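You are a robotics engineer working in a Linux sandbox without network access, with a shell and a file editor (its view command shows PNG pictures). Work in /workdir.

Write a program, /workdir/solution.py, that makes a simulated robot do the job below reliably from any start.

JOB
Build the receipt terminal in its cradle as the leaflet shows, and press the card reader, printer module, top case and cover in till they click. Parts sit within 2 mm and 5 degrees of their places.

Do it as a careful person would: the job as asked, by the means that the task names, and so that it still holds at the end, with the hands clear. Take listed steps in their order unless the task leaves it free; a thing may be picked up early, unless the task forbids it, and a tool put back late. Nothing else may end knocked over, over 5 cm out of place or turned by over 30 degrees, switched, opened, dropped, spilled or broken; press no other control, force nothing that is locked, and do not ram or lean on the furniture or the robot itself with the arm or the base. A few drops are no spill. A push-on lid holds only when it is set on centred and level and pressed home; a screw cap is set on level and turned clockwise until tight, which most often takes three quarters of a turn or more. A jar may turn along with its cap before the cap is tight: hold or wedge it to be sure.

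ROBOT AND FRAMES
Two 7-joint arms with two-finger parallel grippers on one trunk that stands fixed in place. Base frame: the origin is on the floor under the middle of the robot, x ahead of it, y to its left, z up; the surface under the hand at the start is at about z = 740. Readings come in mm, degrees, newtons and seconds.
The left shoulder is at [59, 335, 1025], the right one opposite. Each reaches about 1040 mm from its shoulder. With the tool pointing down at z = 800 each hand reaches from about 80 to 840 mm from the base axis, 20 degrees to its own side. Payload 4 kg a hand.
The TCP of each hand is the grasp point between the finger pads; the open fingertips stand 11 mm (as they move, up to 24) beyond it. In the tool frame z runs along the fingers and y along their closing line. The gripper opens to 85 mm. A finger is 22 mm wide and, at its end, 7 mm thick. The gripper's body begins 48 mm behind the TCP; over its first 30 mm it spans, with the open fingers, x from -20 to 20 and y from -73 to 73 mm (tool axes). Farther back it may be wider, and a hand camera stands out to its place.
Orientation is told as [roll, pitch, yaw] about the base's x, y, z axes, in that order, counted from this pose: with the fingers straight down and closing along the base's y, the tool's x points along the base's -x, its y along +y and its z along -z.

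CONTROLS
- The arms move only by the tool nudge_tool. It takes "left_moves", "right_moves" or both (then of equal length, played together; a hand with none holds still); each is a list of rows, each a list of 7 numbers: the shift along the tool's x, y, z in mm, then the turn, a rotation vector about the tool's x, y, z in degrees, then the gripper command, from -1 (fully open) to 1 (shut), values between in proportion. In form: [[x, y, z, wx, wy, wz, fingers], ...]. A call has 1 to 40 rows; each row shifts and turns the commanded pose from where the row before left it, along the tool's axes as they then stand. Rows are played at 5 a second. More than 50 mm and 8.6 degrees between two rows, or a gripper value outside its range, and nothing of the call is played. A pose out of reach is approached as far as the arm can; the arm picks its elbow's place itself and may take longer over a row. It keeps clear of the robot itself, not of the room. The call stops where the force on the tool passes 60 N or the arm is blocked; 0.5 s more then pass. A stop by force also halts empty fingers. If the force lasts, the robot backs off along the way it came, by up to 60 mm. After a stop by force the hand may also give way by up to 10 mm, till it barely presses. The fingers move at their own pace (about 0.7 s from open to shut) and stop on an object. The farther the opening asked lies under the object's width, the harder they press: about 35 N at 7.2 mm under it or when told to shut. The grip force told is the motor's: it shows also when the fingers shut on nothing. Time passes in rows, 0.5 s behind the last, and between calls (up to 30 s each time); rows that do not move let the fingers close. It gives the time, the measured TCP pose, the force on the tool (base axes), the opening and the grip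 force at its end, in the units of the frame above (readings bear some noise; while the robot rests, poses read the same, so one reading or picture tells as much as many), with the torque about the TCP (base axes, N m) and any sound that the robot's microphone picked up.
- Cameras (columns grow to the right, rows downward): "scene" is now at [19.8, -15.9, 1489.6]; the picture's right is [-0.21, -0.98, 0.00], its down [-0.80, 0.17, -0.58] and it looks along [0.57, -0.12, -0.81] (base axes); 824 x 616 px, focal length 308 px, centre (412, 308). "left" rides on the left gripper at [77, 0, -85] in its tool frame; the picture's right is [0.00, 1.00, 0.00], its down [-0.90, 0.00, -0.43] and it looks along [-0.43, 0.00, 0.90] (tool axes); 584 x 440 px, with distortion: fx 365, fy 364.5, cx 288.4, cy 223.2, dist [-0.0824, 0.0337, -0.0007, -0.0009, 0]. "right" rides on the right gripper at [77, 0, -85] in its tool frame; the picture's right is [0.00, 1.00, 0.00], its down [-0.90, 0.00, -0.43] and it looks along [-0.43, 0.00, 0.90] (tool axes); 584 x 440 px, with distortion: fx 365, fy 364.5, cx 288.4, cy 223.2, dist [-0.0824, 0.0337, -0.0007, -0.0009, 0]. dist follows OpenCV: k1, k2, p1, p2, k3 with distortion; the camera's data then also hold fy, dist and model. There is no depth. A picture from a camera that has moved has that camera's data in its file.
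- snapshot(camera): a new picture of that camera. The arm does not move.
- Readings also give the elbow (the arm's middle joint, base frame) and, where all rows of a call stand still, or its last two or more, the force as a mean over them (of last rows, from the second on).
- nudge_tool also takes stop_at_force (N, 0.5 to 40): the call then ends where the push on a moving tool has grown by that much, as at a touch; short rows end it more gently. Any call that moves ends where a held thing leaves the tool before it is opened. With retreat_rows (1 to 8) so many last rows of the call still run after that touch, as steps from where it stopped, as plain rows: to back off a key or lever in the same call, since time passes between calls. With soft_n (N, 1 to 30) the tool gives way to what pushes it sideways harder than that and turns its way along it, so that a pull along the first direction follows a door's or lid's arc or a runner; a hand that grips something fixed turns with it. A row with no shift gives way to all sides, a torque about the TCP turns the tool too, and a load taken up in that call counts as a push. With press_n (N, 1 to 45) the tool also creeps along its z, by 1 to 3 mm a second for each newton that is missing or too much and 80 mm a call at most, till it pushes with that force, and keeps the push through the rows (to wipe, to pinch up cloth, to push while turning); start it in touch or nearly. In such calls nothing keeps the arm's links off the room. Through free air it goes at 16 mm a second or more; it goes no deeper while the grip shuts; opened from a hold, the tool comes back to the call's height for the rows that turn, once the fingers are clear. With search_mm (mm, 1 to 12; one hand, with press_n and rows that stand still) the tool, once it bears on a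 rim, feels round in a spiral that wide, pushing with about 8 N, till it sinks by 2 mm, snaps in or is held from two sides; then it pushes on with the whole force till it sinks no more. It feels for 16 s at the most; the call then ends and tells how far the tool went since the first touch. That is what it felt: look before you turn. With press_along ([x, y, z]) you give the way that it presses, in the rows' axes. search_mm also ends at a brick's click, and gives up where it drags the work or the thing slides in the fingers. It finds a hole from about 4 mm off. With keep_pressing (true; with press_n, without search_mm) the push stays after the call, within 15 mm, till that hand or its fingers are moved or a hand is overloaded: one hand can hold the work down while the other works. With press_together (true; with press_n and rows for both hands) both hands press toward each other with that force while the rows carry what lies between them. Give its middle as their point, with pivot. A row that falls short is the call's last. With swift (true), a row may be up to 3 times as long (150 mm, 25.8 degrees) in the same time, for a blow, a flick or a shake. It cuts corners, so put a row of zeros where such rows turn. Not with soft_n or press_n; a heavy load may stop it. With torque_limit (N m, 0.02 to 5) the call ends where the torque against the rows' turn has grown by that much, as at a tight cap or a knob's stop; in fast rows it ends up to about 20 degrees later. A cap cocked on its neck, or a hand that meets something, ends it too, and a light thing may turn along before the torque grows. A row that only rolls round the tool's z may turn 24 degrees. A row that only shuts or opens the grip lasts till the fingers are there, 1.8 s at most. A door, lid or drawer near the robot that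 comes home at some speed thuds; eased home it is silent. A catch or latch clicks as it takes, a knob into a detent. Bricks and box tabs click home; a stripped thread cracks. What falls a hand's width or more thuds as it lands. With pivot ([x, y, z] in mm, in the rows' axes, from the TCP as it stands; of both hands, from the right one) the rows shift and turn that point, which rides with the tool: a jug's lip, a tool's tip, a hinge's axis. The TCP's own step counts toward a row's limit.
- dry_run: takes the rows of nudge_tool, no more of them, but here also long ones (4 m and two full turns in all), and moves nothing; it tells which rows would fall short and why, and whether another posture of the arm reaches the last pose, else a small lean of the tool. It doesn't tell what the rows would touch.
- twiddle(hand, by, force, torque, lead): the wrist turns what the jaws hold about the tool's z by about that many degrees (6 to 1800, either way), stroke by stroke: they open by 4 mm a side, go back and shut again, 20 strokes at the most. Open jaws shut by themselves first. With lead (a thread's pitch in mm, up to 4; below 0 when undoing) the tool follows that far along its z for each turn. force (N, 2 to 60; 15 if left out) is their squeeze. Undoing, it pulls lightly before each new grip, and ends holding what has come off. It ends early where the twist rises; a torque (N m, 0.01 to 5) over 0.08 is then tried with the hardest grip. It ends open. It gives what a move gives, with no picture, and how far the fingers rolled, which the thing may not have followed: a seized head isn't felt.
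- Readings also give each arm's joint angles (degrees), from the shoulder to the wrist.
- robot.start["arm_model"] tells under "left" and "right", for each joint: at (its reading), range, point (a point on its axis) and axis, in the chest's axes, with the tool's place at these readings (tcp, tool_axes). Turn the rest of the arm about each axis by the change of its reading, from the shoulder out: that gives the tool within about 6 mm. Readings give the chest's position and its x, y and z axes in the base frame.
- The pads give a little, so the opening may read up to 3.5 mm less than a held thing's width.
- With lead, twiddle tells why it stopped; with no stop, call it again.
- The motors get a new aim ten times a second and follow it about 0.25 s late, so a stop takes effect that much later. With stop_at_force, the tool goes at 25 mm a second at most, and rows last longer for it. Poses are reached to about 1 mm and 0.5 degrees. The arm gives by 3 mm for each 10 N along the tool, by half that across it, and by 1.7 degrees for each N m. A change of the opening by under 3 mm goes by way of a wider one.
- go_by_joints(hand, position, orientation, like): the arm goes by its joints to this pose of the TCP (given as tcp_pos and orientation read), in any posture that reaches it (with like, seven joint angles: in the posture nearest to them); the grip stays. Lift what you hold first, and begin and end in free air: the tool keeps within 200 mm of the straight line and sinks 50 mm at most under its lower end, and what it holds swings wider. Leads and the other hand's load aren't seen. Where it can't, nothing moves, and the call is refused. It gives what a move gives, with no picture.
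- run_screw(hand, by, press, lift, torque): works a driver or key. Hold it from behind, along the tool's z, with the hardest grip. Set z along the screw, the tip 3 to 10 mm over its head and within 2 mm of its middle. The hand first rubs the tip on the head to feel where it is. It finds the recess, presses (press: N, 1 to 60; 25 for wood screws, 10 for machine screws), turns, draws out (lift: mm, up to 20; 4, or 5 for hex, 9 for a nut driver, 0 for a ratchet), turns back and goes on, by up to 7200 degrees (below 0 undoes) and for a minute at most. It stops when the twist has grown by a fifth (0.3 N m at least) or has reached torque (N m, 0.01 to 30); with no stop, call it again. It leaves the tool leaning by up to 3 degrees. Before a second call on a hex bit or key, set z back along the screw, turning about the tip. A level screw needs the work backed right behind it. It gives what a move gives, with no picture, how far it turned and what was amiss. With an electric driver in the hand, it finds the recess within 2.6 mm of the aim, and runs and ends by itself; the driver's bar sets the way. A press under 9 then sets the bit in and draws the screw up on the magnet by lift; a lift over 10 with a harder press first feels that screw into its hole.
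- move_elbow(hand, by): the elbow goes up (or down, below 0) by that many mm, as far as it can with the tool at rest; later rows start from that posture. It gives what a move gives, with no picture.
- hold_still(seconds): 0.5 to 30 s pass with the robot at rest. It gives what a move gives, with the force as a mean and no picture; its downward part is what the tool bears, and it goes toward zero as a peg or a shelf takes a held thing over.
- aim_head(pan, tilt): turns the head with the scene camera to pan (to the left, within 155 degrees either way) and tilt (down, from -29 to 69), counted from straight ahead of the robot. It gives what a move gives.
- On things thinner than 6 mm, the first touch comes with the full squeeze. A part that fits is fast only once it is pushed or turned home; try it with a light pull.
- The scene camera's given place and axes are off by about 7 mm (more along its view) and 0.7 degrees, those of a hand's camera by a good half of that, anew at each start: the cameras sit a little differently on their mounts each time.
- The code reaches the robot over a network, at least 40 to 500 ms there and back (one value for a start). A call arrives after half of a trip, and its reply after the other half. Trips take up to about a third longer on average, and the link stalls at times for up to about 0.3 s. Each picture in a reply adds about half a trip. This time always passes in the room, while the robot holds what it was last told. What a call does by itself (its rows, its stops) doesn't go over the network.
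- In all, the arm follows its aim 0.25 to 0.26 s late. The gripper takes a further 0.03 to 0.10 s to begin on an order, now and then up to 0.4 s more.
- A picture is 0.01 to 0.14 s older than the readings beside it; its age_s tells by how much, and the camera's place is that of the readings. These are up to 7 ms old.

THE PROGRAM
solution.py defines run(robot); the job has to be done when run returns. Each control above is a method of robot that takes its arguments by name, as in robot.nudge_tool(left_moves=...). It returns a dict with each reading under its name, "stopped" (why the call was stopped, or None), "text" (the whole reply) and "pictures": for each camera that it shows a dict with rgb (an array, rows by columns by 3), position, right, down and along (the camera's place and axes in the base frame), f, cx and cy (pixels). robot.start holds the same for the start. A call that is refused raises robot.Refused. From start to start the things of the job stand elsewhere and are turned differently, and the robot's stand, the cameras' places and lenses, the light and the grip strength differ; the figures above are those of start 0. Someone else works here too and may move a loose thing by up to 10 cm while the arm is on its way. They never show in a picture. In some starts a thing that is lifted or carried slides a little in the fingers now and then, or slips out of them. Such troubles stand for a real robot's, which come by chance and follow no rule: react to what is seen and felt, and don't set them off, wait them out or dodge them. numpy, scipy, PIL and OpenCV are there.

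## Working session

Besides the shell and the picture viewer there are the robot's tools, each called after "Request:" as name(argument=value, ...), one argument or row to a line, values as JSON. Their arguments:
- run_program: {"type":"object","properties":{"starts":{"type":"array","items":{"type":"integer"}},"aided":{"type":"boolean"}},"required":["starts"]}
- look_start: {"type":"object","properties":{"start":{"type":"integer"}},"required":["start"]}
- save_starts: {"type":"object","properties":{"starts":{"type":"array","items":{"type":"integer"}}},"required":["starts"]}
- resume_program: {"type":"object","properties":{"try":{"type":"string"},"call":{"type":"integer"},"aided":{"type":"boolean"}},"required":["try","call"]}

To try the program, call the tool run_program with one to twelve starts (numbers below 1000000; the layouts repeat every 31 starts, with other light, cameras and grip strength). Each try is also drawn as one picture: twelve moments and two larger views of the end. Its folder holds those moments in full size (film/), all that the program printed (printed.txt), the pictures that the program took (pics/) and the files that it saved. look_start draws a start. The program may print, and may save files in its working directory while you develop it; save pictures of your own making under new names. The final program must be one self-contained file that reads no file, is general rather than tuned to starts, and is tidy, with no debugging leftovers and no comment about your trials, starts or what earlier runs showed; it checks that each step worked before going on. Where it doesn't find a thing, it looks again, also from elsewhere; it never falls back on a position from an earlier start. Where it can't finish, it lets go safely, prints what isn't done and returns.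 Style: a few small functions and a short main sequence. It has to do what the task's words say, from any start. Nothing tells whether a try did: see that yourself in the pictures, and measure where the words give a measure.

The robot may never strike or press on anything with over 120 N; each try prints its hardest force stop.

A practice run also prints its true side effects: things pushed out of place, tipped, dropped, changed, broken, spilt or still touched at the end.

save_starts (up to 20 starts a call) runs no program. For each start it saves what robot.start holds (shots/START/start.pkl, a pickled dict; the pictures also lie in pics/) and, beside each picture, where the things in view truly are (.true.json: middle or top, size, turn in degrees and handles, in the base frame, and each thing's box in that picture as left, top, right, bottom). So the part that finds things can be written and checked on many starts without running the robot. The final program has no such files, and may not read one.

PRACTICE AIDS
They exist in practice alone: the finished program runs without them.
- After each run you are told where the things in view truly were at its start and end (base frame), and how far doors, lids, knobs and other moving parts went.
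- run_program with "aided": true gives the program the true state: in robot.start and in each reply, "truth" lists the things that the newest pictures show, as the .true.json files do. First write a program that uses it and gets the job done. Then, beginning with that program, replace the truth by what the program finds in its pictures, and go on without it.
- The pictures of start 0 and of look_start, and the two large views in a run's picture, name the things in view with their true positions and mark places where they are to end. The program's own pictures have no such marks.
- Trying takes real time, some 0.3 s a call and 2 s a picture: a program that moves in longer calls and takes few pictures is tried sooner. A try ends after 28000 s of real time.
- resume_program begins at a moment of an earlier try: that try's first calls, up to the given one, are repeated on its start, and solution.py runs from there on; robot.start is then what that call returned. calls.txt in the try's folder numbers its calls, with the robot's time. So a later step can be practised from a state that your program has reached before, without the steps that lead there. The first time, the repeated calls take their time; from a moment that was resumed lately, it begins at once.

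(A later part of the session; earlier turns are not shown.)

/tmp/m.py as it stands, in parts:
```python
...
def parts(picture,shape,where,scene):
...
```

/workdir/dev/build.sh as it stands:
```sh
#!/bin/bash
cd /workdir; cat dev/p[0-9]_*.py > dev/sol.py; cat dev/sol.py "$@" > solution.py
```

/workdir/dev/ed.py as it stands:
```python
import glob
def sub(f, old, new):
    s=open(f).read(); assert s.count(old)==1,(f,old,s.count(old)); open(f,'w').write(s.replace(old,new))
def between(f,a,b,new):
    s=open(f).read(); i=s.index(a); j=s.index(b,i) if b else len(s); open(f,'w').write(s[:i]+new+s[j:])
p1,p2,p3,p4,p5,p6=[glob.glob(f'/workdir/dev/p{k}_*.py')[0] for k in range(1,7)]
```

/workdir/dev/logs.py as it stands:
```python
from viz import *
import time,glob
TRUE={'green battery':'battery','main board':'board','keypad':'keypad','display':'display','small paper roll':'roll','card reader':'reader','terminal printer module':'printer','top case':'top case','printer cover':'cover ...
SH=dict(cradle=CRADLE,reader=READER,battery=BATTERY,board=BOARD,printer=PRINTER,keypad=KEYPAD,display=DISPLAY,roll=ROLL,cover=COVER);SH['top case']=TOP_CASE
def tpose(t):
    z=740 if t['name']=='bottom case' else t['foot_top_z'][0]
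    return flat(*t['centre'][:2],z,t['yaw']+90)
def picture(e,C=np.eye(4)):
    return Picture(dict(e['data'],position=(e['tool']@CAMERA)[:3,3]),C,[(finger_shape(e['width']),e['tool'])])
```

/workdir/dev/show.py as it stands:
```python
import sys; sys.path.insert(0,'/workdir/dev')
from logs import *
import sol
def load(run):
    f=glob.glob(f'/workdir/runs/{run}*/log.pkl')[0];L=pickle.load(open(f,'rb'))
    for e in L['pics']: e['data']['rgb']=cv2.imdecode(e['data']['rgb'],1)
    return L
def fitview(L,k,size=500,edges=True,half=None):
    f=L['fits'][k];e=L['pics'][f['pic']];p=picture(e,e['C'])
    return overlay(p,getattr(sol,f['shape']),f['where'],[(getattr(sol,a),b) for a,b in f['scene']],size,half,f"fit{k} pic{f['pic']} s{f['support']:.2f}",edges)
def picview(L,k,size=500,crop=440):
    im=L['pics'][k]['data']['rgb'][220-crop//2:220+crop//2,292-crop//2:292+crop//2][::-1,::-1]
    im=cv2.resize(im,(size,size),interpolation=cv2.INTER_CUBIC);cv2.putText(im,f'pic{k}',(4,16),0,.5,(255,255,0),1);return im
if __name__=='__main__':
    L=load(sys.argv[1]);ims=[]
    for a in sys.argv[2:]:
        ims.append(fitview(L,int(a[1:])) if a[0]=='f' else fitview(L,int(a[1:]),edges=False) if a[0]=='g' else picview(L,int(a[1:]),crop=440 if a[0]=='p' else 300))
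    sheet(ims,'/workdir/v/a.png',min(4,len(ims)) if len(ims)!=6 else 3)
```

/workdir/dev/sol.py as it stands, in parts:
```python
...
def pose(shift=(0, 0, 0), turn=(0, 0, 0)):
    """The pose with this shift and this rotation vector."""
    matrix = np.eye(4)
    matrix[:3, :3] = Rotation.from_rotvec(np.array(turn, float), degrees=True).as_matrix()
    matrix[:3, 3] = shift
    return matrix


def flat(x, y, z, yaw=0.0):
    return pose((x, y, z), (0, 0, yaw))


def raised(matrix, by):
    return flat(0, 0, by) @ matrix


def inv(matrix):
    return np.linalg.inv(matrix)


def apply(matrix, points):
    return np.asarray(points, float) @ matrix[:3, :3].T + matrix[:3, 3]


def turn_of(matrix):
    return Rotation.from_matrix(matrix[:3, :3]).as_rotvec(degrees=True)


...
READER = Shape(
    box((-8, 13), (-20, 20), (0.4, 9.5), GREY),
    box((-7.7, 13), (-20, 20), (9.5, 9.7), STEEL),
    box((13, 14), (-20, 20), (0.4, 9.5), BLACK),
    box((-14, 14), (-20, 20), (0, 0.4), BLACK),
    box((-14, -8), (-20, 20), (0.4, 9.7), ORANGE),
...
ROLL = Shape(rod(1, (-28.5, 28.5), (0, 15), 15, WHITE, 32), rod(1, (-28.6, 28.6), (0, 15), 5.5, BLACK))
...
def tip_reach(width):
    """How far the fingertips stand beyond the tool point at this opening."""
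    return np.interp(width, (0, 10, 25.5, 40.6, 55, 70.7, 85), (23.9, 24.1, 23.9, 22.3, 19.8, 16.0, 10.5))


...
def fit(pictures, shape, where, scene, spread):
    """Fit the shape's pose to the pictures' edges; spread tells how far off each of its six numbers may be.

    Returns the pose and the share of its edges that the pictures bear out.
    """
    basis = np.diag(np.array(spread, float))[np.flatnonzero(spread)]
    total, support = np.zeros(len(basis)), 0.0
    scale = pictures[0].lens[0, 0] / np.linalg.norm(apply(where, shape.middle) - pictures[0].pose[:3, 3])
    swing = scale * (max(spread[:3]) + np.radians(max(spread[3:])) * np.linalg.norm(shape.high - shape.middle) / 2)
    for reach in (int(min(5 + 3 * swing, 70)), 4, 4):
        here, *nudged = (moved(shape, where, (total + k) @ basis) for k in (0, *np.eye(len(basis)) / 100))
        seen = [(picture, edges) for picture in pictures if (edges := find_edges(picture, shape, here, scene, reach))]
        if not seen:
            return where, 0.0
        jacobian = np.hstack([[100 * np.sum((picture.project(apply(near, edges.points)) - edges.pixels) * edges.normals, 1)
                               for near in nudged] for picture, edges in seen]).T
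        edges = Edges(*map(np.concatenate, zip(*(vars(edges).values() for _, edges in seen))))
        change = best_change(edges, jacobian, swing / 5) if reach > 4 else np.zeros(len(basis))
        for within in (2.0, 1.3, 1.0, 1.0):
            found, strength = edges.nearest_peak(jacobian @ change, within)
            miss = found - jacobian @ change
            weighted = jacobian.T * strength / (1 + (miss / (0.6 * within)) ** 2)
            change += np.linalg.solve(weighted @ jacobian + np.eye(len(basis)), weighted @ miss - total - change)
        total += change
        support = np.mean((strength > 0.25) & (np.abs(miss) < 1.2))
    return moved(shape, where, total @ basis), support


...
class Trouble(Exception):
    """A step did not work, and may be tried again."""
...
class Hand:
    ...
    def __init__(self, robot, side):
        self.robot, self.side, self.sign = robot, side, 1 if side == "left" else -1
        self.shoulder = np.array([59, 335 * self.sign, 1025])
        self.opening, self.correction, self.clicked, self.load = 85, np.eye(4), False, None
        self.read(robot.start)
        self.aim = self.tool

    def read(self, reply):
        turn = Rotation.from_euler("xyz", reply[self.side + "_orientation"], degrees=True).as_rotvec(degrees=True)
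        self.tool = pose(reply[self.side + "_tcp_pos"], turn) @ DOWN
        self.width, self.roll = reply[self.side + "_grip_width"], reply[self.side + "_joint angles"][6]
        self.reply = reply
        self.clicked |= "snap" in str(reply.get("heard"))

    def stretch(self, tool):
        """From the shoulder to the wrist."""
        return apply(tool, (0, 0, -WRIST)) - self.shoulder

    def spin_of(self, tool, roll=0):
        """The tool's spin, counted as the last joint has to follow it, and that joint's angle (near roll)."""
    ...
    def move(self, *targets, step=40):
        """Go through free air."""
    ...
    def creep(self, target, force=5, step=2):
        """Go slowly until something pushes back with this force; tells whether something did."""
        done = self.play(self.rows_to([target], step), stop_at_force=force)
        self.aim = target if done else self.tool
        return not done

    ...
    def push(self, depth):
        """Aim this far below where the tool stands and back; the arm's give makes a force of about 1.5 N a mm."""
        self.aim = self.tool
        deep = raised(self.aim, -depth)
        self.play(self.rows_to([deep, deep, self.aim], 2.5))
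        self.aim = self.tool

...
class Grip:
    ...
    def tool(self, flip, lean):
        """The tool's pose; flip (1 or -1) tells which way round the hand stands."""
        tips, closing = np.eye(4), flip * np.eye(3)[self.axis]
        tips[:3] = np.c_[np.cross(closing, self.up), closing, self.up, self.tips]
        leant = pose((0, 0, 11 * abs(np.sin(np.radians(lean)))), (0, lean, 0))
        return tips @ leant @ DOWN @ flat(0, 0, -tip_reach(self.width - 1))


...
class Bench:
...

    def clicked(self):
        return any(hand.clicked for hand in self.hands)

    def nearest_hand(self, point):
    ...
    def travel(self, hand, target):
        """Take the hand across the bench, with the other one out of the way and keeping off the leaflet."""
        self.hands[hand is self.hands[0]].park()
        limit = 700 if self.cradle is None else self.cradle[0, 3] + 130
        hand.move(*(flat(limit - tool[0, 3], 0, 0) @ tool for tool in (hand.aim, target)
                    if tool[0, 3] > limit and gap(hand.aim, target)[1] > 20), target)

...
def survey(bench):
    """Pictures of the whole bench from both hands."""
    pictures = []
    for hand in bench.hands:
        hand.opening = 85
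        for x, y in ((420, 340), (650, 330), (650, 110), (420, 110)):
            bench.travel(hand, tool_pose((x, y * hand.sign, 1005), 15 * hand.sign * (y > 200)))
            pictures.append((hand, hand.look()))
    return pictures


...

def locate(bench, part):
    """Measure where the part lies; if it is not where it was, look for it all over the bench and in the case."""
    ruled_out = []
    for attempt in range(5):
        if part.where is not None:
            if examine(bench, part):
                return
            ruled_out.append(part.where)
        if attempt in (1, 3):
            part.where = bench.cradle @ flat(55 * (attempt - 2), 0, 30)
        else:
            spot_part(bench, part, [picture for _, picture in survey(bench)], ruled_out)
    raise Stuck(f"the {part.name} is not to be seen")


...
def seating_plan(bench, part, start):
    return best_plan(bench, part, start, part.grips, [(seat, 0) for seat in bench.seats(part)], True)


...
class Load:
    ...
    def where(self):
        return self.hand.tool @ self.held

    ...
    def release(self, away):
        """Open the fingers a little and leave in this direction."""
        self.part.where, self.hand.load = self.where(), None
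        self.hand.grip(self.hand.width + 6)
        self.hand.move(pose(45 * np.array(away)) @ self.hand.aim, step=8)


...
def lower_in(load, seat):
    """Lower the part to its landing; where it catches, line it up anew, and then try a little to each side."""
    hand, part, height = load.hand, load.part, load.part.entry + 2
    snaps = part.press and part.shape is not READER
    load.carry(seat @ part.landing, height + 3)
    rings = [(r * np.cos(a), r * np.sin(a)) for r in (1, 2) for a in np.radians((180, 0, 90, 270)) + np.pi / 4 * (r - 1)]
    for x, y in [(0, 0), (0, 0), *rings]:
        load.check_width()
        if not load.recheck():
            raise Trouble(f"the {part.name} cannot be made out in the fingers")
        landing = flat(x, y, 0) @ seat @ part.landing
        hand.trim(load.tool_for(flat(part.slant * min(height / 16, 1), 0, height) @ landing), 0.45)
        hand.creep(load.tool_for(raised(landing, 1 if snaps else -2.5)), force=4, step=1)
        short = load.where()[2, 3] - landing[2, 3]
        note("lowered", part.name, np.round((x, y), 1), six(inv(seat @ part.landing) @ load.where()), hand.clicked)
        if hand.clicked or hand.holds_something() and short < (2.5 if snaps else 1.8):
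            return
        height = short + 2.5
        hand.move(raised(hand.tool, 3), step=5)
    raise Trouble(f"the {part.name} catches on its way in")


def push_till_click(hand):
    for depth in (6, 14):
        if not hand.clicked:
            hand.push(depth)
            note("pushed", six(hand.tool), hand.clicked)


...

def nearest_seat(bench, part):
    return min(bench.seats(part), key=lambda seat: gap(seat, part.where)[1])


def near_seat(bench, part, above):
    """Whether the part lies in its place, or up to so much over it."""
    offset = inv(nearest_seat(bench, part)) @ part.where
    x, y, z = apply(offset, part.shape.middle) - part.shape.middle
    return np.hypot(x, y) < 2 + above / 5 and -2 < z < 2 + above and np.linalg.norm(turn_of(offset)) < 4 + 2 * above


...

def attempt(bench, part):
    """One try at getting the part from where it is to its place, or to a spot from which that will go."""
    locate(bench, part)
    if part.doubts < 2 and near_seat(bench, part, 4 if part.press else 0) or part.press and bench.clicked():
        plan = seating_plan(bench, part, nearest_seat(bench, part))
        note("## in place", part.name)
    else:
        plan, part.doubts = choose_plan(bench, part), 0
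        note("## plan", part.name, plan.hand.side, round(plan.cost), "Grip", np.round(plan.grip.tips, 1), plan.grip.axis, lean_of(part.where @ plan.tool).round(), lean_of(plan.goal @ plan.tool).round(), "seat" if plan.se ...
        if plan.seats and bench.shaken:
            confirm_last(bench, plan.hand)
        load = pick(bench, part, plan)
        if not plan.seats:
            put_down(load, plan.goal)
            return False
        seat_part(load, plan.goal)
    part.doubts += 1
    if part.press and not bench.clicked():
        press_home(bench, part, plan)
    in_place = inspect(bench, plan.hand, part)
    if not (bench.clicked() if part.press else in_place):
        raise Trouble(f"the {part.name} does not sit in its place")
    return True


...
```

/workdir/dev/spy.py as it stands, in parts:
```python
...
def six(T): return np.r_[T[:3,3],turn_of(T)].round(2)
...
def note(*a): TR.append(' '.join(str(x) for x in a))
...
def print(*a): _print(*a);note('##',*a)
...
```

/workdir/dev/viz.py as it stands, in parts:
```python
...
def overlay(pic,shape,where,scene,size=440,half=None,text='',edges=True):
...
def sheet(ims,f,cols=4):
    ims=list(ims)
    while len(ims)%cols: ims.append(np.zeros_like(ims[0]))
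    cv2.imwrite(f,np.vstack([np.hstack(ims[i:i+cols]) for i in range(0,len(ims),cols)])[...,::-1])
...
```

```bash
cd /workdir; bash dev/sum.sh 021 | cut -c1-260; awk '/DROP paper/{f=1} f' runs/021_start51/trace.txt | grep -vE "fit|pic" | cut -c1-170 | tail -75 | head -55
```

```text
== 021_start18

card l0  L(0.3,-0.3,0.2) F(0.2)! I(-0.2,0.1,-0.1 t1.0 s0.92 c-0.4,0.4)
batte l0  L(0.0,0.5,-0.1) I(-0.4,0.2,0.1 t0.6 s0.92 c-0.6,0.4)
main l0  L(1.0,-0.8,-0.4) I(0.2,-0.3,0.2 t0.8 s0.77 c0.5,0.4)
print l6 
  ## Starting again: the printer module has slipped out.
  close printer module [713.82 148.95 740. 0. 0. -67.53] 0.55 #0p45 ASKEW(718.2,139.6,744.9,-16.3,-24.5,-65.6 m0.75) lv0.57
print l11 STAGE [1.5 0. 23. ] 1 [-26. -11. 0.] [0. -0. 0.] [365.18 0.83 740. 0. 0. 0. ]
print r0  I(0.3,-0.2,0.3 t0.3 s0.79 c0.4,0.5) L(0.4,-0.7,1.3) P! I(1.0,-0.2,1.1 t1.4 s0.7 c-0.6,0.4)
keypa r0  L(-0.1,-0.7,0.2) I(0.2,-0.4,0.3 t0.4 s0.91 c-0.6,0.5)
displ r0  L(0.8,0.0,0.5) I(0.2,0.2,0.3 t0.3 s0.89 c-0.7,0.8)
  close top case [511.17 -345.42 740. 0. 0. 11.05] 0.64
top r0  L(-0.5,-0.4,1.1) P! I(-0.2,0.1,0.3 t0.3 s0.88 c0.2,0.5)
paper l8 
  ## Starting again: the paper roll has slipped out. #1p86 ASKEW(628.3,87.0,740.5,4.5,-3.1,110.1 m0.92) lv0.92
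paper l8  SLID(0.1,0.4,0.3,0.2,-2.0,0.2 s1.0) L(0.9,-0.7,1.0) I(-0.1,0.6,0.5 t0.1 s0.95 c0.2,0.7)
cover r1  L(1.6,-0.6,1.3) P! I(0.2,0.1,0.5 t0.5 s0.91 c0.7,0.5)
  ## The terminal is built.
== 021_start31

card r9  L(0.5,-0.3,0.1) F(0.2)! I(-0.3,-0.0,0.4 t0.3 s0.92 c-0.4,-0.2)
batte r0  L(0.6,0.6,-0.0) I(0.1,-0.0,0.1 t0.8 s0.88 c-0.3,0.2)
main r0  L(0.1,-1.4,-0.3) I(0.1,-0.5,0.3 t0.5 s0.79 c-0.7,-0.5)
print r12  L(-0.1,-0.1,6.6) L(-0.0,0.4,1.0) P! I(0.9,-0.3,0.3 t1.3 s0.65 c-0.3,0.1)
keypa r0  L(0.1,0.3,0.7) I(0.2,0.2,-0.0 t1.1 s0.9 c-0.3,0.2)
displ r0  L(-0.4,-0.5,0.4) I(-0.3,-0.6,0.5 t0.4 s0.88 c-0.4,0.2)
top r0  L(-0.3,0.7,1.1) P! I(-0.4,0.4,0.8 t0.3 s0.86 c-0.1,0.3)
paper l23 
  ## DROP paper roll #0p75 ASKEW(657.5,-137.0,772.6,-134.5,-0.7,-119.5 m0.9) lv0.38
paper r132 STAGE [0. 0. 27.3] 1 [-0. -0. 0.] [0. -0. 0.] [424.56 0.29 740. 0. 0. 0. ] SLID(-0.2,-0.0,-0.0,0.0,-1.6,-0.1 s1.0)
paper r0  L(-0.2,-0.2,0.4) I(0.3,-0.2,-0.4 t0.3 s0.96 c0.2,0.2)
cover r0  L(0.3,0.8,4.0) L(0.6,-0.0,1.5) P! I(0.1,-0.2,-0.1 t0.2 s0.93 c0.3,0.2)
  ## The terminal is built.
== 021_start36

card l3  L(0.5,0.1,0.5) F(0.3)! I(-0.1,0.1,0.6 t0.7 s0.92 c-0.1,0.1)
batte l0  SLID(0.8,0.6,-0.4,1.3,-0.6,0.1 s0.93) L(0.2,0.5,0.1) I(-0.1,-0.2,0.3 t1.1 s0.88 c-0.3,0.4)
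main l0  L(0.5,0.5,-0.5) I(0.4,0.3,0.0 t0.7 s0.75 c0.7,0.5)
print r0  L(-0.5,0.0,1.2) P! I(0.3,-0.0,0.2 t0.3 s0.7 c-0.1,0.6)
keypa r0  L(0.0,-0.0,0.3) I(-0.0,0.3,0.6 t0.8 s0.87 c-0.1,0.8)
displ r0 
  ## Starting again: the display has slipped out. #0p59 ASKEW(415.3,-283.9,740.0,0.2,-0.3,102.2 m0.83) lv0.84
displ r0  I(-0.2,0.3,0.3 t0.8 s0.88 c0.2,0.6) L(-0.0,-0.1,0.8) I(-0.2,0.1,0.4 t0.3 s0.88 c-0.1,0.7)
top r0  L(-0.7,-0.5,1.3) P! I(-0.3,0.2,0.6 t0.2 s0.89 c0.5,0.4)
paper l38 STAGE [0. 0. 9.] 1 [-23. -19. 0.] [15. -26. 0.] [404.98 10.14 740. -0. -0. -150. ]
  ## Starting again: the paper roll has slipped out. #1p80 ASKEW(657.3,102.9,763.8,39.4,-117.2,21.8 m0.9) lv0.95
paper r9 
  ## Starting again: the paper roll has slipped out. #2p88 ASKEW(651.2,15.6,742.1,-32.9,-5.9,-154.9 m0.91) lv0.91
paper r3  SLID(0.1,0.2,-2.6,0.2,-0.3,0.4 s1.0) L(-2.4,-0.4,-3.3) I(-0.1,-0.2,0.1 t0.2 s0.96 c0.6,0.1)
cover r0  SLID(0.1,0.1,-6.3,0.2,-0.5,0.1 s0.87) L(1.0,-0.2,1.2) P! I(0.2,-0.1,0.5 t0.4 s0.92 c0.5,0.0)
  ## The terminal is built.
== 021_start51

card l9  L(-0.1,-1.3,0.2) F(0.2)! I(-0.1,-0.0,0.7 t0.6 s0.93 c0.3,-0.3)
batte l3  L(0.5,-0.8,-0.1) I(0.2,-0.6,-0.2 t0.7 s0.93 c-0.0,-0.7)
main l0  L(0.6,-0.5,-0.7) I(0.3,-0.1,0.1 t0.8 s0.74 c-0.3,0.6)
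print l15  L(0.1,-0.3,1.3) P! I(0.5,-0.1,0.6 t0.8 s0.75 c-0.7,0.7)
keypa r0  L(0.4,-0.5,0.5) I(0.5,0.3,0.3 t0.3 s0.84 c-0.3,0.4)
displ r17  L(0.4,-0.3,0.1) I(0.0,-0.3,0.7 t0.7 s0.95 c-0.4,0.7)
  close top case [631.29 -304.6 740. 0. 0. 10.71] 0.64
top r3  L(-0.1,0.1,1.3) P! I(-0.2,0.7,0.5 t0.5 s0.86 c0.0,0.2)
paper l17  SLID(3.4,0.7,1.3,1.4,-7.7,-1.2 s1.0)
  ## DROP paper roll #0p74 ASKEW(761.0,7.2,790.5,0.2,130.4,-2.2 m0.83) lv0.17
paper l56 STAGE [0 0 20] 1 [-2. -24. 0.] [0. -24. 0.] [484.84 -9.66 740. 0. 0. 0. ]
  ## Starting again: the fingers met something at the paper roll. #1p79 ASKEW(759.9,7.4,789.2,-0.0,125.0,-2.2 m0.85) lv0.19
paper l80 STAGE [0 0 20] 1 [-2. -24. 0.] [0. -24. 0.] [484.84 -9.66 740. 0. 0. 0. ]
  ## Starting again: the fingers met something at the paper roll. #2p84 ASKEW(781.2,7.3,792.5,169.4,-2.1,-56.2 m0.85) lv0.21
paper l140 STAGE [0 0 20] 1 [-2. -20. 0.] [0. 20. -0.] [484.84 -9.66 740. 0. 0. 0. ]
  ## Starting again: the fingers met something at the paper roll. #3p89 ASKEW(786.9,7.4,778.7,118.7,-2.9,-134.2 m0.84) lv0.22
paper l241 STAGE [0 0 20] 1 [-2. -20. 0.] [0. 20. -0.] [484.84 -9.66 740. 0. 0. 0. ]
  ## Starting again: the paper roll is not in the fingers.
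  close paper roll [786.49 9.64 740. 0. 0. 179.86] 0.54 #4p95 ASKEW(759.0,12.6,777.0,-146.8,-0.7,-103.6 m0.91) lv0.41
  ## in place paper roll I(0.0,-1.6,1.5 t0.8 s0.95 c0.1,1.1)
cover r18  I(0.1,-1.1,2.2 t1.2 s0.96 c0.2,0.7)
  close paper roll [786.64 14.63 740. 0. 0. 179.81] 0.54 #5p105 ASKEW(787.6,12.7,767.3,107.5,0.3,-143.8 m0.9) lv0.4
  ## in place paper roll I(0.0,-1.5,1.8 t0.7 s0.97 c-0.0,1.0) L(-0.1,-0.1,0.7) P! I(-0.3,0.3,0.7 t0.2 s0.98 c-0.0,0.7)
  ## The terminal is built.
400 l 4 764.5 8.3 847.1 | -1.9 -20.0 -0.4 F -1.0 -0.5 0.3 w 66.6  
402 l 17 755.4 6.4 865.8 | -6.3 13.7 129.8 F -0.3 -0.9 -0.2 w 84.8  
403 l 1 756.8 5.7 869.9 | -6.3 13.7 129.6 F -0.6 0.0 0.2 w 84.8  
406 l 16 733.0 13.9 862.2 | -6.7 -9.7 10.8 F -0.2 0.5 -0.8 w 84.8  
close paper roll [767.82  18.99 740.     0.     0.    -0.42] 0.12
409 l 8 714.2 -18.6 927.3 | -15.1 1.3 70.1 F 1.0 -0.1 0.2 w 84.8  
412 l 23 747.8 70.7 925.3 | 14.8 -1.3 -109.8 F 0.4 0.4 0.0 w 84.8  
askew paper roll [ 786.91    7.43  778.67  118.66   -2.86 -134.23] 0.84
level [772.48   5.62 740.     0.     0.    13.44] 0.22
## plan paper roll left 241 Grip [ 0  0 20] 1 [ -2. -20.   0.] [ 0. 20. -0.] [484.84  -9.66 740.     0.     0.     0.  ]
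415 l 32 764.8 9.3 868.0 | -2.0 -19.9 -0.2 F 0.5 0.4 0.0 w 80.8  
418 l 2 764.8 9.3 842.6 | -2.0 -19.9 0.0 F 0.0 -0.8 0.0 w 66.7  
419 l 18 stop_a=6 764.7 8.9 807.8 | -2.0 -20.0 0.0 F 0.4 -0.1 2.0 w 66.7  
420 l 1 763.4 5.0 809.3 | -2.4 -20.0 0.0 F -1.0 -3.2 0.6 w 50.4  pop
## Starting again: the paper roll is not in the fingers.
424 l 5 763.9 9.0 848.1 | -2.1 -19.9 0.0 F -0.3 -0.6 -0.1 w 49.8  
425 l 1 763.2 5.3 849.5 | -2.5 -19.9 0.2 F -0.4 0.2 0.8 w 49.8  
427 l 17 756.6 6.8 869.8 | -6.5 13.8 129.8 F -0.3 0.4 0.2 w 85.2  
430 l 16 733.9 13.7 863.3 | -6.9 -9.7 11.0 F -0.5 -1.5 0.1 w 85.2  
close paper roll [786.49   9.64 740.     0.     0.   179.86] 0.54
433 l 8 713.2 -18.8 927.0 | -15.0 1.3 70.0 F 0.2 -0.5 0.4 w 85.2  
436 l 23 746.1 72.0 924.1 | 15.0 -1.5 -109.5 F 0.7 -0.5 0.1 w 85.2  
askew paper roll [ 758.95   12.59  777.02 -146.76   -0.7  -103.59] 0.91
level [773.67  15.38 740.     0.     0.   179.89] 0.41
## in place paper roll
439 l 15 752.2 10.3 906.0 | -8.1 16.1 129.6 F 0.2 -1.0 0.8 w 85.2  
442 l 16 728.1 16.4 900.9 | -7.0 -9.4 10.9 F 0.1 0.5 0.0 w 85.2  
inspect paper roll [ 0.04 -1.61  1.51 -0.21 -0.02  0.84] 0.95 case [ 0.13  1.06  0.    0.    0.   -0.2 ]
445 l 15 400.6 441.2 959.6 | -0.1 -0.2 40.1 F -0.9 -0.4 0.3 w 85.2  
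446 r 13 789.2 -152.0 873.1 | 6.6 13.4 -140.6 F -0.3 -0.5 -0.1 w 83.9  
449 r 15 773.4 -152.6 865.4 | 5.5 -7.5 -21.9 F -0.6 0.1 0.1 w 83.9  
close cover [ 806.45 -155.85  740.      0.      0.     11.11] 0.92
## plan cover right 18 Grip [ 0  0 26] 1 [  5. -24.   0.] [ -0. -24.   0.] seat
452 r 14 752.6 10.8 908.2 | 7.7 16.2 -128.5 F 0.1 0.7 -0.5 w 83.9  
455 r 16 722.3 1.8 897.6 | 8.8 -12.3 -9.9 F 0.3 -0.4 -0.1 w 83.9  
inspect paper roll [ 0.14 -1.09  2.23  1.25 -0.23  0.5 ] 0.96 case [ 0.25  0.67  0.    0.    0.   -0.17]
458 r 15 400.6 -441.6 962.4 | -0.3 0.0 -39.8 F 0.5 0.1 -0.1 w 83.9  
459 l 15 757.3 13.1 870.6 | -6.5 13.4 129.9 F 1.0 0.8 -0.1 w 85.2  
462 l 15 734.2 17.3 860.9 | -6.8 -10.0 11.3 F 0.2 0.5 -0.7 w 85.2  
close paper roll [786.64  14.63 740.     0.     0.   179.81] 0.54
465 l 8 717.3 -14.3 927.5 | -14.9 1.2 70.5 F 0.2 -1.0 -0.5 w 85.2  
468 l 23 745.2 75.2 923.6 | 15.0 -1.4 -109.2 F -0.2 0.3 -1.0 w 85.2  
askew paper roll [ 787.59   12.68  767.33  107.55    0.32 -143.85] 0.9
level [773.5   14.47 740.     0.     0.     0.42] 0.4
## in place paper roll
471 l 16 751.2 10.2 907.0 | -7.8 16.2 129.6 F -0.4 0.8 -0.5 w 85.2  
474 l 16 728.8 17.6 899.7 | -7.2 -9.8 11.3 F -0.3 -0.7 0.3 w 85.2  
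inspect paper roll [ 0.01 -1.5   1.83  0.05  0.03  0.7 ] 0.97 case [-0.02  0.99  0.    0.    0.   -0.2 ]
477 l 15 400.6 441.1 964.6 | 0.0 0.0 40.0 F 1.3 1.5 -0.9 w 85.2  
478 l 1 400.1 439.0 958.4 | 0.2 0.1 39.9 F -0.3 -0.8 0.1 w 85.2  
479 r 17 799.9 -157.5 877.8 | 0.2 23.9 -168.6 F -0.1 -0.8 0.5 w 56.1  
480 r 1 796.2 -157.5 875.9 | 0.2 23.8 -168.6 F 0.3 0.0 -0.6 w 56.1  
483 r 4 795.8 -157.0 805.4 | -0.1 23.9 -169.0 F 0.8 0.1 0.5 w 41.8  
484 r 8 stop_a=6 795.4 -157.8 789.6 | -0.1 23.9 -169.0 F -0.4 0.7 1.3 w 41.8  
485 r 1 796.4 -156.5 792.2 | -0.1 23.9 -169.0 F 0.7 -0.4 -0.5 w 41.8  
```

```bash
cd /workdir; grep -nE "pop|snap" runs/021_start51/trace.txt | cut -c1-150; awk '/plan paper/{f=1} f' runs/021_start51/trace.txt | head -42 | cut -c1-150; cat > /tmp/o2.py <<'E'
import sys; sys.path.insert(0,'/workdir/dev')
from show import *
ims=[]
for a in sys.argv[1:]:
    r,k=a.split(':');L=load(r);f=L['askew'][int(k)];scene=[(getattr(sol,a),b) for a,b in f['scene']];sh=getattr(sol,f['shape']);P=[picture(L['pics'][k],L['pics'][k]['C']) for k in f['pics']]
    print(apply(f['where'],sh.middle).round(1),[t['centre'] for t in L['pics'][f['pics'][0]]['truth'] or [] if 'roll' in t['name'] or 'terminal printer' in t['name']])
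    ims+=[overlay(p,sh,f['where'],scene,400,None,'',True) for p in P]
sheet(ims,'/workdir/v/a.png',4)
E
python /tmp/o2.py 021_start51:0 021_start51:3 021_start51:4
```

```text
100:102 l 15 stop_a=3 616.8 11.6 784.4 | -0.1 -0.1 -89.9 F -0.7 -0.1 1.1 w 0.5 FORCE snap
224:201 l 7 760.2 10.9 793.4 | 0.2 -19.7 0.2 F 0.6 -0.2 -0.9 w 70.7  snap
347:299 r 7 651.7 10.7 801.6 | -0.1 0.0 -179.9 F -0.3 -1.2 2.8 w 77.7  snap
493:420 l 1 763.4 5.0 809.3 | -2.4 -20.0 0.0 F -1.0 -3.2 0.6 w 50.4  pop
589:498 r 7 754.4 11.1 821.9 | 0.0 24.8 179.8 F 2.6 -0.6 0.9 w 32.2  snap
## plan paper roll left 17 Grip [ 0  0 20] 1 [-16. -12.   0.] [  0. -20.   0.] seat
315 l 34 690.5 361.0 866.6 | -0.2 -19.9 -54.5 F 0.2 0.2 0.1 w 80.7  
317 pic 71 left [690.6 361.1 866.8] F [-0.12, -0.03, 0.15]
   fit 72 pic 71 ROLL [-0.37  0.08  0.    0.    0.   -0.02] s 1.0
318 l 4 693.0 362.1 798.1 | 0.2 -20.2 -54.1 F -0.7 1.1 -0.4 w 66.8  
319 l 9 stop_a=6 693.4 361.4 780.9 | 0.1 -20.1 -54.1 F -0.6 1.1 -0.1 w 66.8  
320 l 1 691.5 361.1 782.1 | 0.2 -20.1 -54.6 F 0.9 -0.4 0.3 w 66.8  
321 l 1 691.5 361.2 782.3 | 0.2 -20.1 -54.7 F -0.1 -0.4 0.3 w 57.2  
323 pic 72 left [691.5 361.2 782.3] F [-0.02, 0.04, 0.24]
   fit 73 pic 72 ROLL [-0.46  0.11  0.    0.    0.   -0.09] s 0.69
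   fit 74 pic 72 ROLL [ 0.89  0.28  0.58  0.07  0.01 -0.07] s 0.78
324 l 6 692.1 359.9 865.7 | -0.1 -19.9 -54.6 F -0.6 -0.3 -1.1 w 57.2  
325 l 39 765.7 11.3 865.3 | 0.2 -19.8 0.4 F -0.4 -1.2 -0.3 w 57.2  
326 l 8 stop_a=4 765.8 10.9 834.1 | 0.2 -19.8 0.4 F 0.3 -0.1 0.3 w 57.2  
328 pic 73 left [766.   11.1 834.6] F [-0.05, 0.0, -0.28]
   fit 75 pic 73 ROLL [1.15 0.36 0.91 0.06 0.18 0.12] s 0.93
   fit 76 pic 73 ROLL [ 4.21  0.96  1.98  1.43 -7.72 -1.27] s 1.0
in hand [ 3.4   0.71  1.28  1.36 -7.73 -1.2 ] 1.0
   fit 77 pic 73 ROLL [ 0.11  0.08  0.   -0.   -0.   -0.13] s 0.93
329 l 5 763.6 12.2 810.9 | 1.5 -28.1 0.4 F 0.8 0.4 0.6 w 57.2  
330 l 1 763.3 12.1 809.4 | 1.7 -27.7 1.0 F 0.1 -1.4 -1.5 w 57.2  
331 l 1 763.3 12.1 811.5 | 1.6 -27.6 1.1 F -1.1 -2.7 -1.2 w 57.2  
332 l 1 764.2 11.9 810.9 | 1.9 -28.1 0.9 F -0.5 -3.0 0.1 w 57.2  
333 l 9 stop_a=3 764.2 12.0 806.5 | 1.6 -27.7 0.9 F -0.4 -2.1 0.2 w 57.2 FORCE 
334 l 1 763.2 12.2 805.4 | 1.6 -28.3 0.8 F 0.7 -3.2 2.1 w 57.2  
335 l 1 763.4 12.7 804.9 | 1.6 -28.0 0.5 F -1.1 -1.7 4.5 w 57.2  
336 l 1 764.0 12.6 804.7 | 1.7 -27.8 0.5 F -1.2 -0.5 9.3 w 57.2  
337 l 1 764.7 14.4 803.3 | 2.1 -27.8 0.2 F 0.5 2.8 -1.6 w 64.4  
## DROP paper roll
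## Starting again: dropped on purpose.
339 l 5 763.6 14.7 843.8 | 2.2 -27.2 1.0 F -0.3 -0.6 0.4 w 64.6  
340 l 1 764.8 14.3 850.0 | 1.8 -27.7 0.2 F 0.2 -0.1 -0.9 w 64.6  
342 l 17 758.1 13.3 870.2 | -6.4 13.4 130.3 F -0.7 0.8 -0.2 w 84.7  
344 pic 74 left [758.2  13.4 870.2] F [-0.03, -0.24, 0.0]
345 l 16 735.4 21.3 861.0 | -7.2 -9.9 11.4 F 0.3 -0.8 -0.4 w 84.7  
347 pic 75 left [735.4  21.4 862. ] F [-0.13, -0.18, -0.14]
   fit 78 pic 74 ROLL [8.99 5.22 0.   0.   0.   0.44] s 0.45
   fit 79 pic 74 ROLL [-9.05 -5.23  0.    0.    0.    0.54] s 0.47
close paper roll [764.99   9.67 740.     0.     0.     0.4 ] 0.15
348 l 8 716.9 -11.4 928.2 | -15.1 1.2 70.7 F 0.7 -0.4 -0.7 w 84.7  
350 pic 76 left [716.9 -11.2 928. ] F [-0.1, 0.34, -0.05]
351 l 23 747.8 77.6 923.4 | 14.9 -1.1 -109.0 F -0.2 -1.0 -0.1 w 84.7  
[772.4   6.7 780.8] [[773.0, 7.0, 780.0], [764.0, 8.0, 777.0], [800.0, 280.0, 744.0]]
[772.    7.6 780.5] [[772.0, 8.0, 780.0], [764.0, 9.0, 776.0], [800.0, 280.0, 744.0]]
[773.1  12.7 772. ] [[773.0, 13.0, 771.0], [765.0, 11.0, 768.0], [800.0, 280.0, 744.0]]
```

View /workdir/v/a.png

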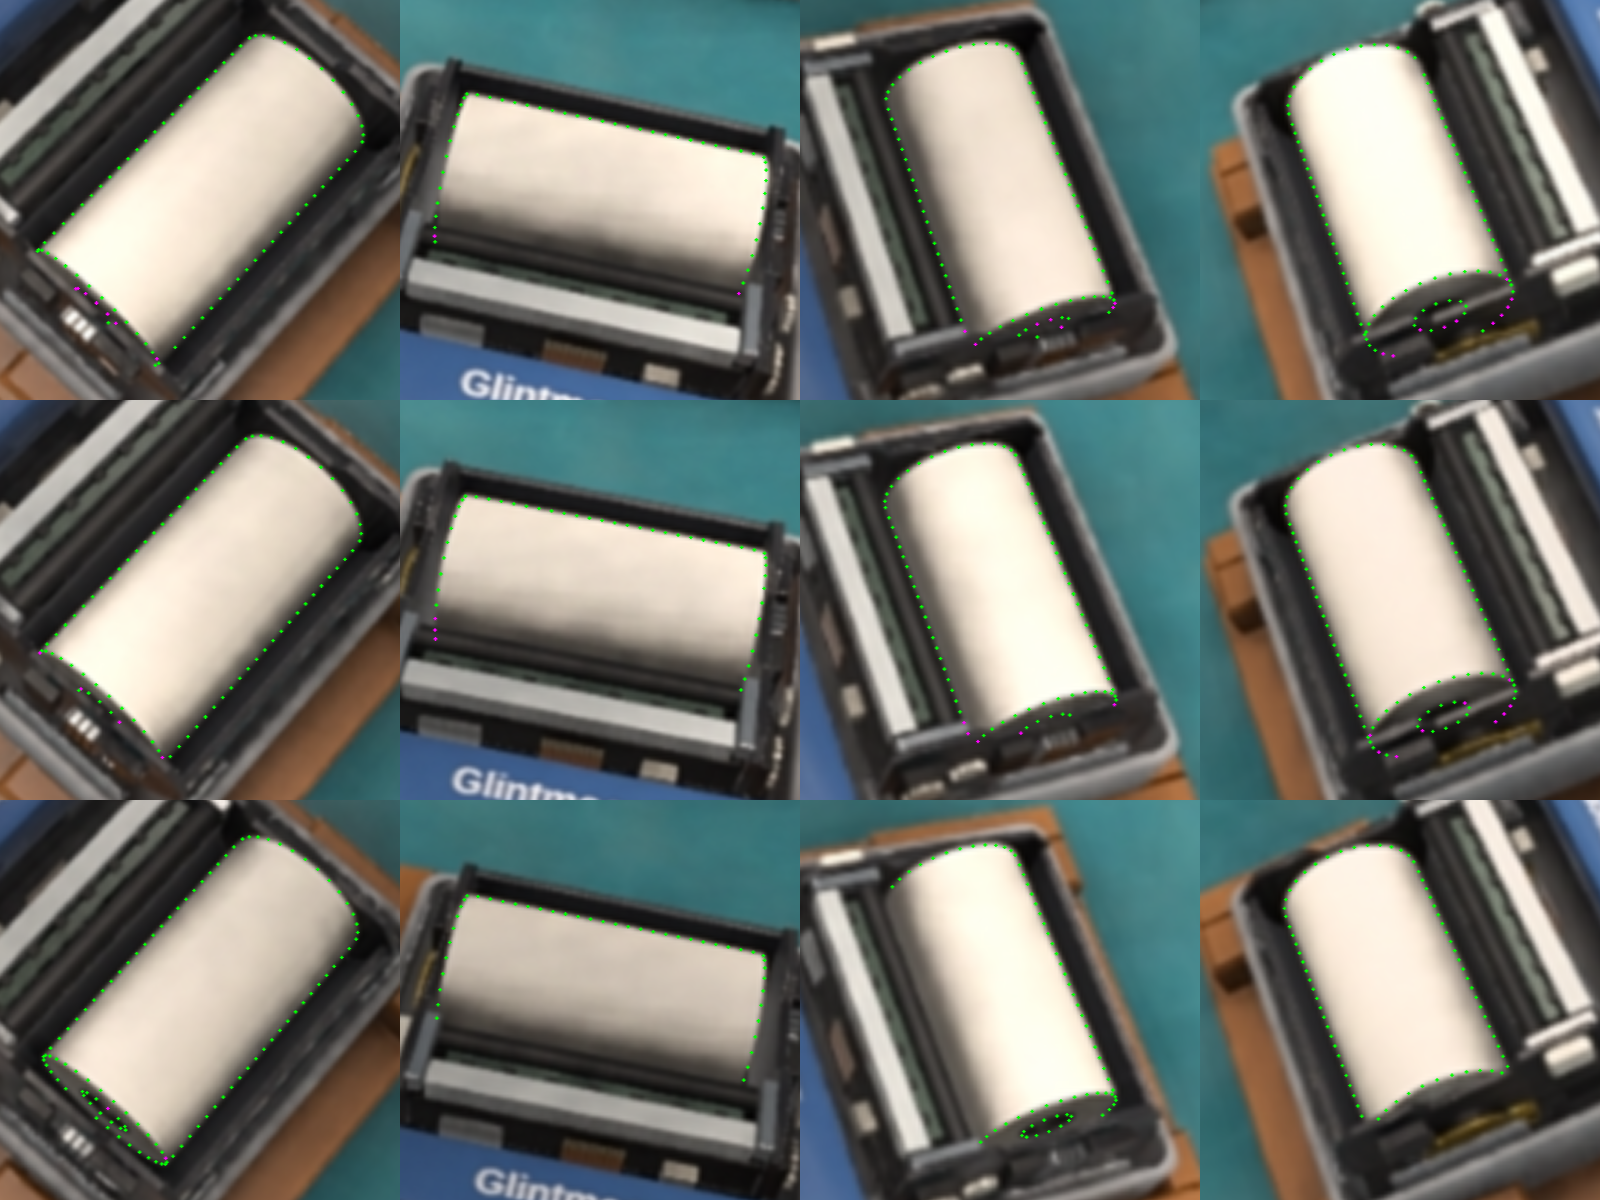

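```bash
cd /workdir; python - <<'E'
import pickle,glob
for f in sorted(glob.glob('runs/0[12]*/log.pkl')):
    L=pickle.load(open(f,'rb'))
    h=[(i+1,c[0][:4],c[2]['heard']) for i,c in enumerate(L['calls']) if c[2].get('heard')]
    print(f[5:-8],' '.join(f"{i}{'' if n=='nudg' else n}:{s}" for i,n,s in h)[:200])
E
```

```text
Traceback (most recent call last):
  File "<stdin>", line 4, in <module>
KeyError: 'calls'
```

```bash
cd /workdir; python - <<'E'
import pickle,glob
for f in sorted(glob.glob('runs/0[12]*/log.pkl')):
    L=pickle.load(open(f,'rb'))
    h=[(i+1,c[0][:4],c[2]['heard']) for i,c in enumerate(L.get('calls',[])) if c[2].get('heard')]
    print(f[5:-8],' '.join(f"{i}{'' if n=='nudg' else n}:{s}" for i,n,s in h)[:200])
E
grep -B7 -A3 " pop" runs/015_start6/trace.txt | cut -c1-140; python dev/show.py 021_start51 p74 p75 p95 p96
```

```text
010_start11 
010_start18 
010_start9 
011_start36 
011_start42 
011_start59 
012_start36 92:snap 197:snap 274:snap 353:snap
012_start37 92:snap 179:snap 325:snap 402:snap
012_start42 95:snap 181:snap 268:snap 328:snap
013_start31 101:snap
013_start32 113:snap 193:snap 270:snap 372:snap
013_start33 87:snap 184:snap 309:snap 374:snap
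013_start35 97:snap 188:snap 361:snap 496:snap
013_start41 100:snap 190:snap 323:snap 407:snap
013_start44 98:snap 209:snap 320:snap 412:snap
013_start51 100:snap 185:snap
013_start55 91:snap 205:snap 324:snap 395:snap
014_start11 149:snap
014_start6 
015_start11 
015_start18 154:snap 576:snap
015_start6 153:snap 437:snap 906:snap 954:pop 955:snap 962:pop
015_start9 
947 r 19 760.8 43.2 899.9 | -32.4 18.1 170.8 F -0.1 -0.1 0.1 w 80.9  
948 r 1 756.9 48.6 901.7 | -32.4 18.6 170.9 F 0.1 0.2 -0.1 w 80.9  
950 pic 209 right [757.   48.5 901.6] F [0.2, 0.09, -0.05]
   fit 236 pic 209 ROLL [-0.28  0.3   0.55  0.16 -0.02 -0.05] s 0.9
951 r 5 732.2 35.3 825.7 | -32.5 18.2 170.8 F 0.3 0.4 0.4 w 66.5  
952 r 18 stop_a=6 756.3 45.2 806.8 | -32.2 18.3 170.9 F -0.1 -2.9 0.7 w 67.2 FORCE 
953 r 1 756.6 45.7 806.8 | -32.2 18.1 170.7 F -3.9 -5.8 4.1 w 68.0  
954 r 1 756.6 46.6 806.5 | -32.4 18.2 170.8 F -5.6 -8.4 5.8 w 68.0  pop
955 r 1 756.9 46.7 806.0 | -32.3 18.2 170.7 F -8.4 -9.4 8.5 w 68.5  snap
956 r 1 757.1 46.4 805.5 | -32.1 18.1 170.8 F -10.9 -10.8 8.6 w 68.7  
957 r 1 756.4 38.9 805.0 | -31.6 17.7 170.8 F -18.8 -20.2 12.1 w 52.4  
959 pic 210 right [756.4  38.9 805. ] F [-17.81, -21.02, 12.19]
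## Starting again: the paper roll is not in the fingers.
962 r 1 755.6 37.6 806.5 | -31.2 17.5 170.9 F 0.5 -0.6 0.7 w 62.8  pop
963 r 5 758.7 52.1 845.9 | -33.1 18.6 170.8 F 1.2 0.2 -0.6 w 62.8  
964 r 2 756.6 39.2 850.4 | -32.0 17.9 170.6 F 0.5 1.1 -0.2 w 62.8  
965 r 17 401.5 -440.0 958.4 | -0.3 0.1 175.7 F -0.2 -0.3 0.6 w 62.8  Traceback (most recent call last):
  File "<stdin>", line 4, in <module>
AttributeError: 'list' object has no attribute 'get'
```

View /workdir/v/a.png

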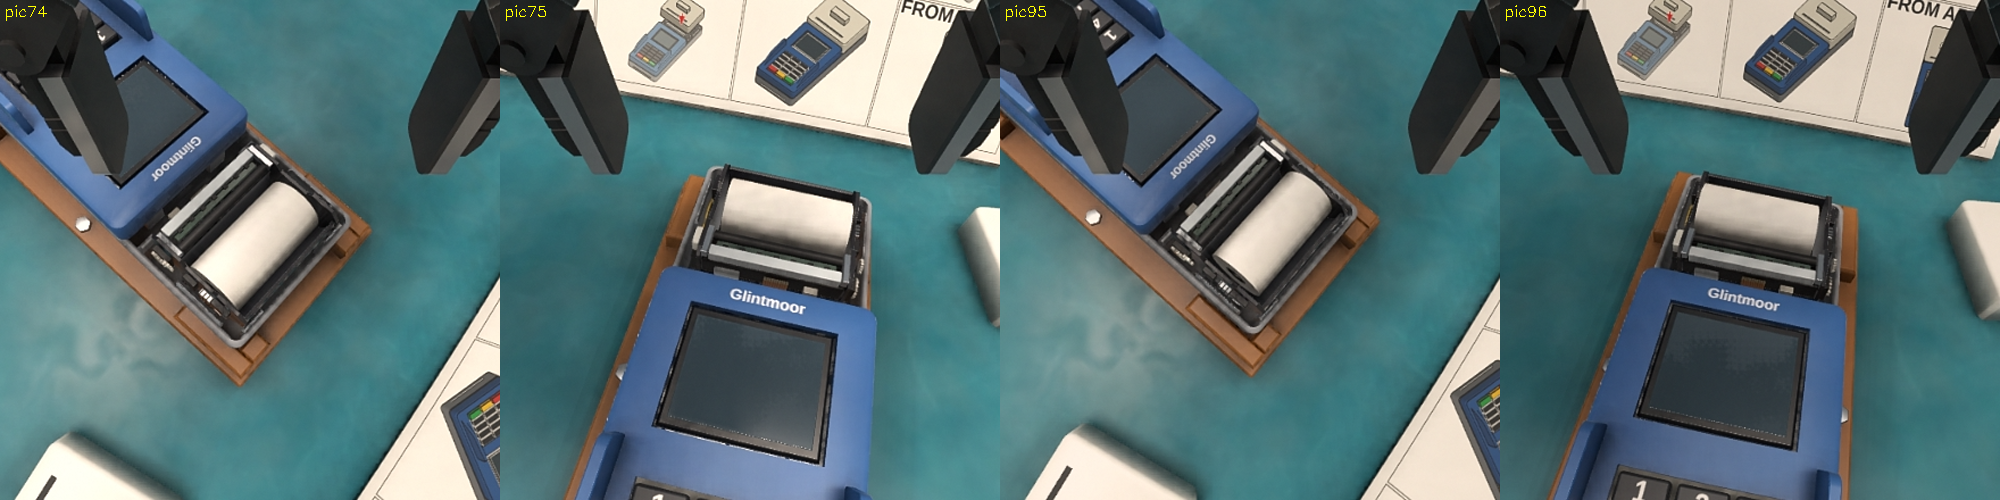

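```bash
cd /workdir; PYTHONPATH=dev python - <<'E'
from ed import *
sub(p3,"self.opening, self.correction, self.clicked, self.load = 85, np.eye(4), False, None","self.opening, self.correction, self.clicks, self.load = 85, np.eye(4), 0, None")
sub(p3,'''        self.reply = reply
        self.clicked |= "snap" in str(reply.get("heard"))
''','''        self.reply = reply
        self.listen(reply)

    def listen(self, reply):
        """Count the catches that take, less those that let go."""
        heard = str(reply.get("heard"))
        self.clicks += heard.count("snap") - heard.count("pop")
''')
sub(p3,'''        self.clicked |= "snap" in str(reply.get("heard"))
''','''        self.listen(reply)
''')
sub(p5,'''    def clicked(self):
        return any(hand.clicked for hand in self.hands)
''','''    def clicks(self):
        """The clicks heard beyond those of the seated parts; below 0, one of these has come loose."""
        return sum(hand.clicks for hand in self.hands) - sum(part.seated for part in self.parts if part.press)
''')
s=open(p6).read()
s=s.replace("load.where()), hand.clicked)","load.where()), load.bench.clicks() > 0)").replace("if hand.clicked or hand.holds","if load.bench.clicks() > 0 or hand.holds")
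open(p6,'w').write(s)
between(p6,"def push_till_click","def nearest_seat",'''def push_till_click(bench, hand, clicks):
    for depth in (6, 14):
        if bench.clicks() < clicks:
            hand.push(depth)
            note("pushed", six(hand.tool), bench.clicks() >= clicks)


def seat_part(load, seat):
    lower_in(load, seat)
    if load.part.press and load.part.shape is not READER:
        push_till_click(load.bench, load.hand, 1)
    load.release((0, 0, 1))


def press_home(bench, part, plan):
    """Press on the part with the shut fingertips until it clicks."""
    hand, clicks = plan.hand, bench.clicks() + 1
    touch = plan.goal @ flat(part.press[0], 0, part.press[1]) @ pose(turn=turn_of(plan.tool)) @ flat(0, 0, -tip_reach(0))
    hand.opening = 0
    bench.travel(hand, raised(touch, 45))
    hand.move(raised(touch, 24), step=10)
    hand.creep(raised(touch, -3), force=3, step=1.5)
    note("fingertips", six(inv(touch) @ hand.tool), bench.clicks() >= clicks)
    if hand.tool[2, 3] < touch[2, 3] + 9:
        push_till_click(bench, hand, clicks)
    hand.move(raised(hand.aim, 45), step=10)


''')
sub(p6,'''def attempt(bench, part):''','''def refasten(bench):
    """If a catch has been heard to let go, press the parts that have clicked before until it takes again."""
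    for part in [part for part in bench.parts[::-1] if part.seated and part.press]:
        if bench.clicks() < 0:
            press_home(bench, part, seating_plan(bench, part, nearest_seat(bench, part)))
    if bench.clicks() < 0:
        raise Trouble("a part has come loose and does not click again")


def attempt(bench, part):''')
sub(p6,'''    locate(bench, part)
    if part.doubts < 2 and near_seat(bench, part, 4 if part.press else 0) or part.press and bench.clicked():''','''    refasten(bench)
    locate(bench, part)
    if part.doubts < 2 and near_seat(bench, part, 4 if part.press else 0) or part.press and bench.clicks() > 0:''')
sub(p6,"if part.press and not bench.clicked():","if part.press and bench.clicks() < 1:")
sub(p6,"if not (bench.clicked() if part.press else in_place):","if not (bench.clicks() > 0 if part.press else in_place):")
sub(p6,'''    for hand in bench.hands:
        hand.clicked = False
''','')
sub(p2,'''    basis = np.diag(np.array(spread, float))[np.flatnonzero(spread)]
''','''    spread = np.multiply(spread, (1.0, 1, 1, 1, shape is not ROLL, 1))
    basis = np.diag(spread)[np.flatnonzero(spread)]
''')
E
grep -n "clicked" dev/p*.py; bash dev/build.sh dev/spy.py; python -m pyflakes dev/sol.py 2>&1 | grep -v "'note'\|'six'" | head
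```

```text
dev/p6_handle.py:201:    """If a catch has been heard to let go, press the parts that have clicked before until it takes again."""
python3.13: No module named pyflakes
```

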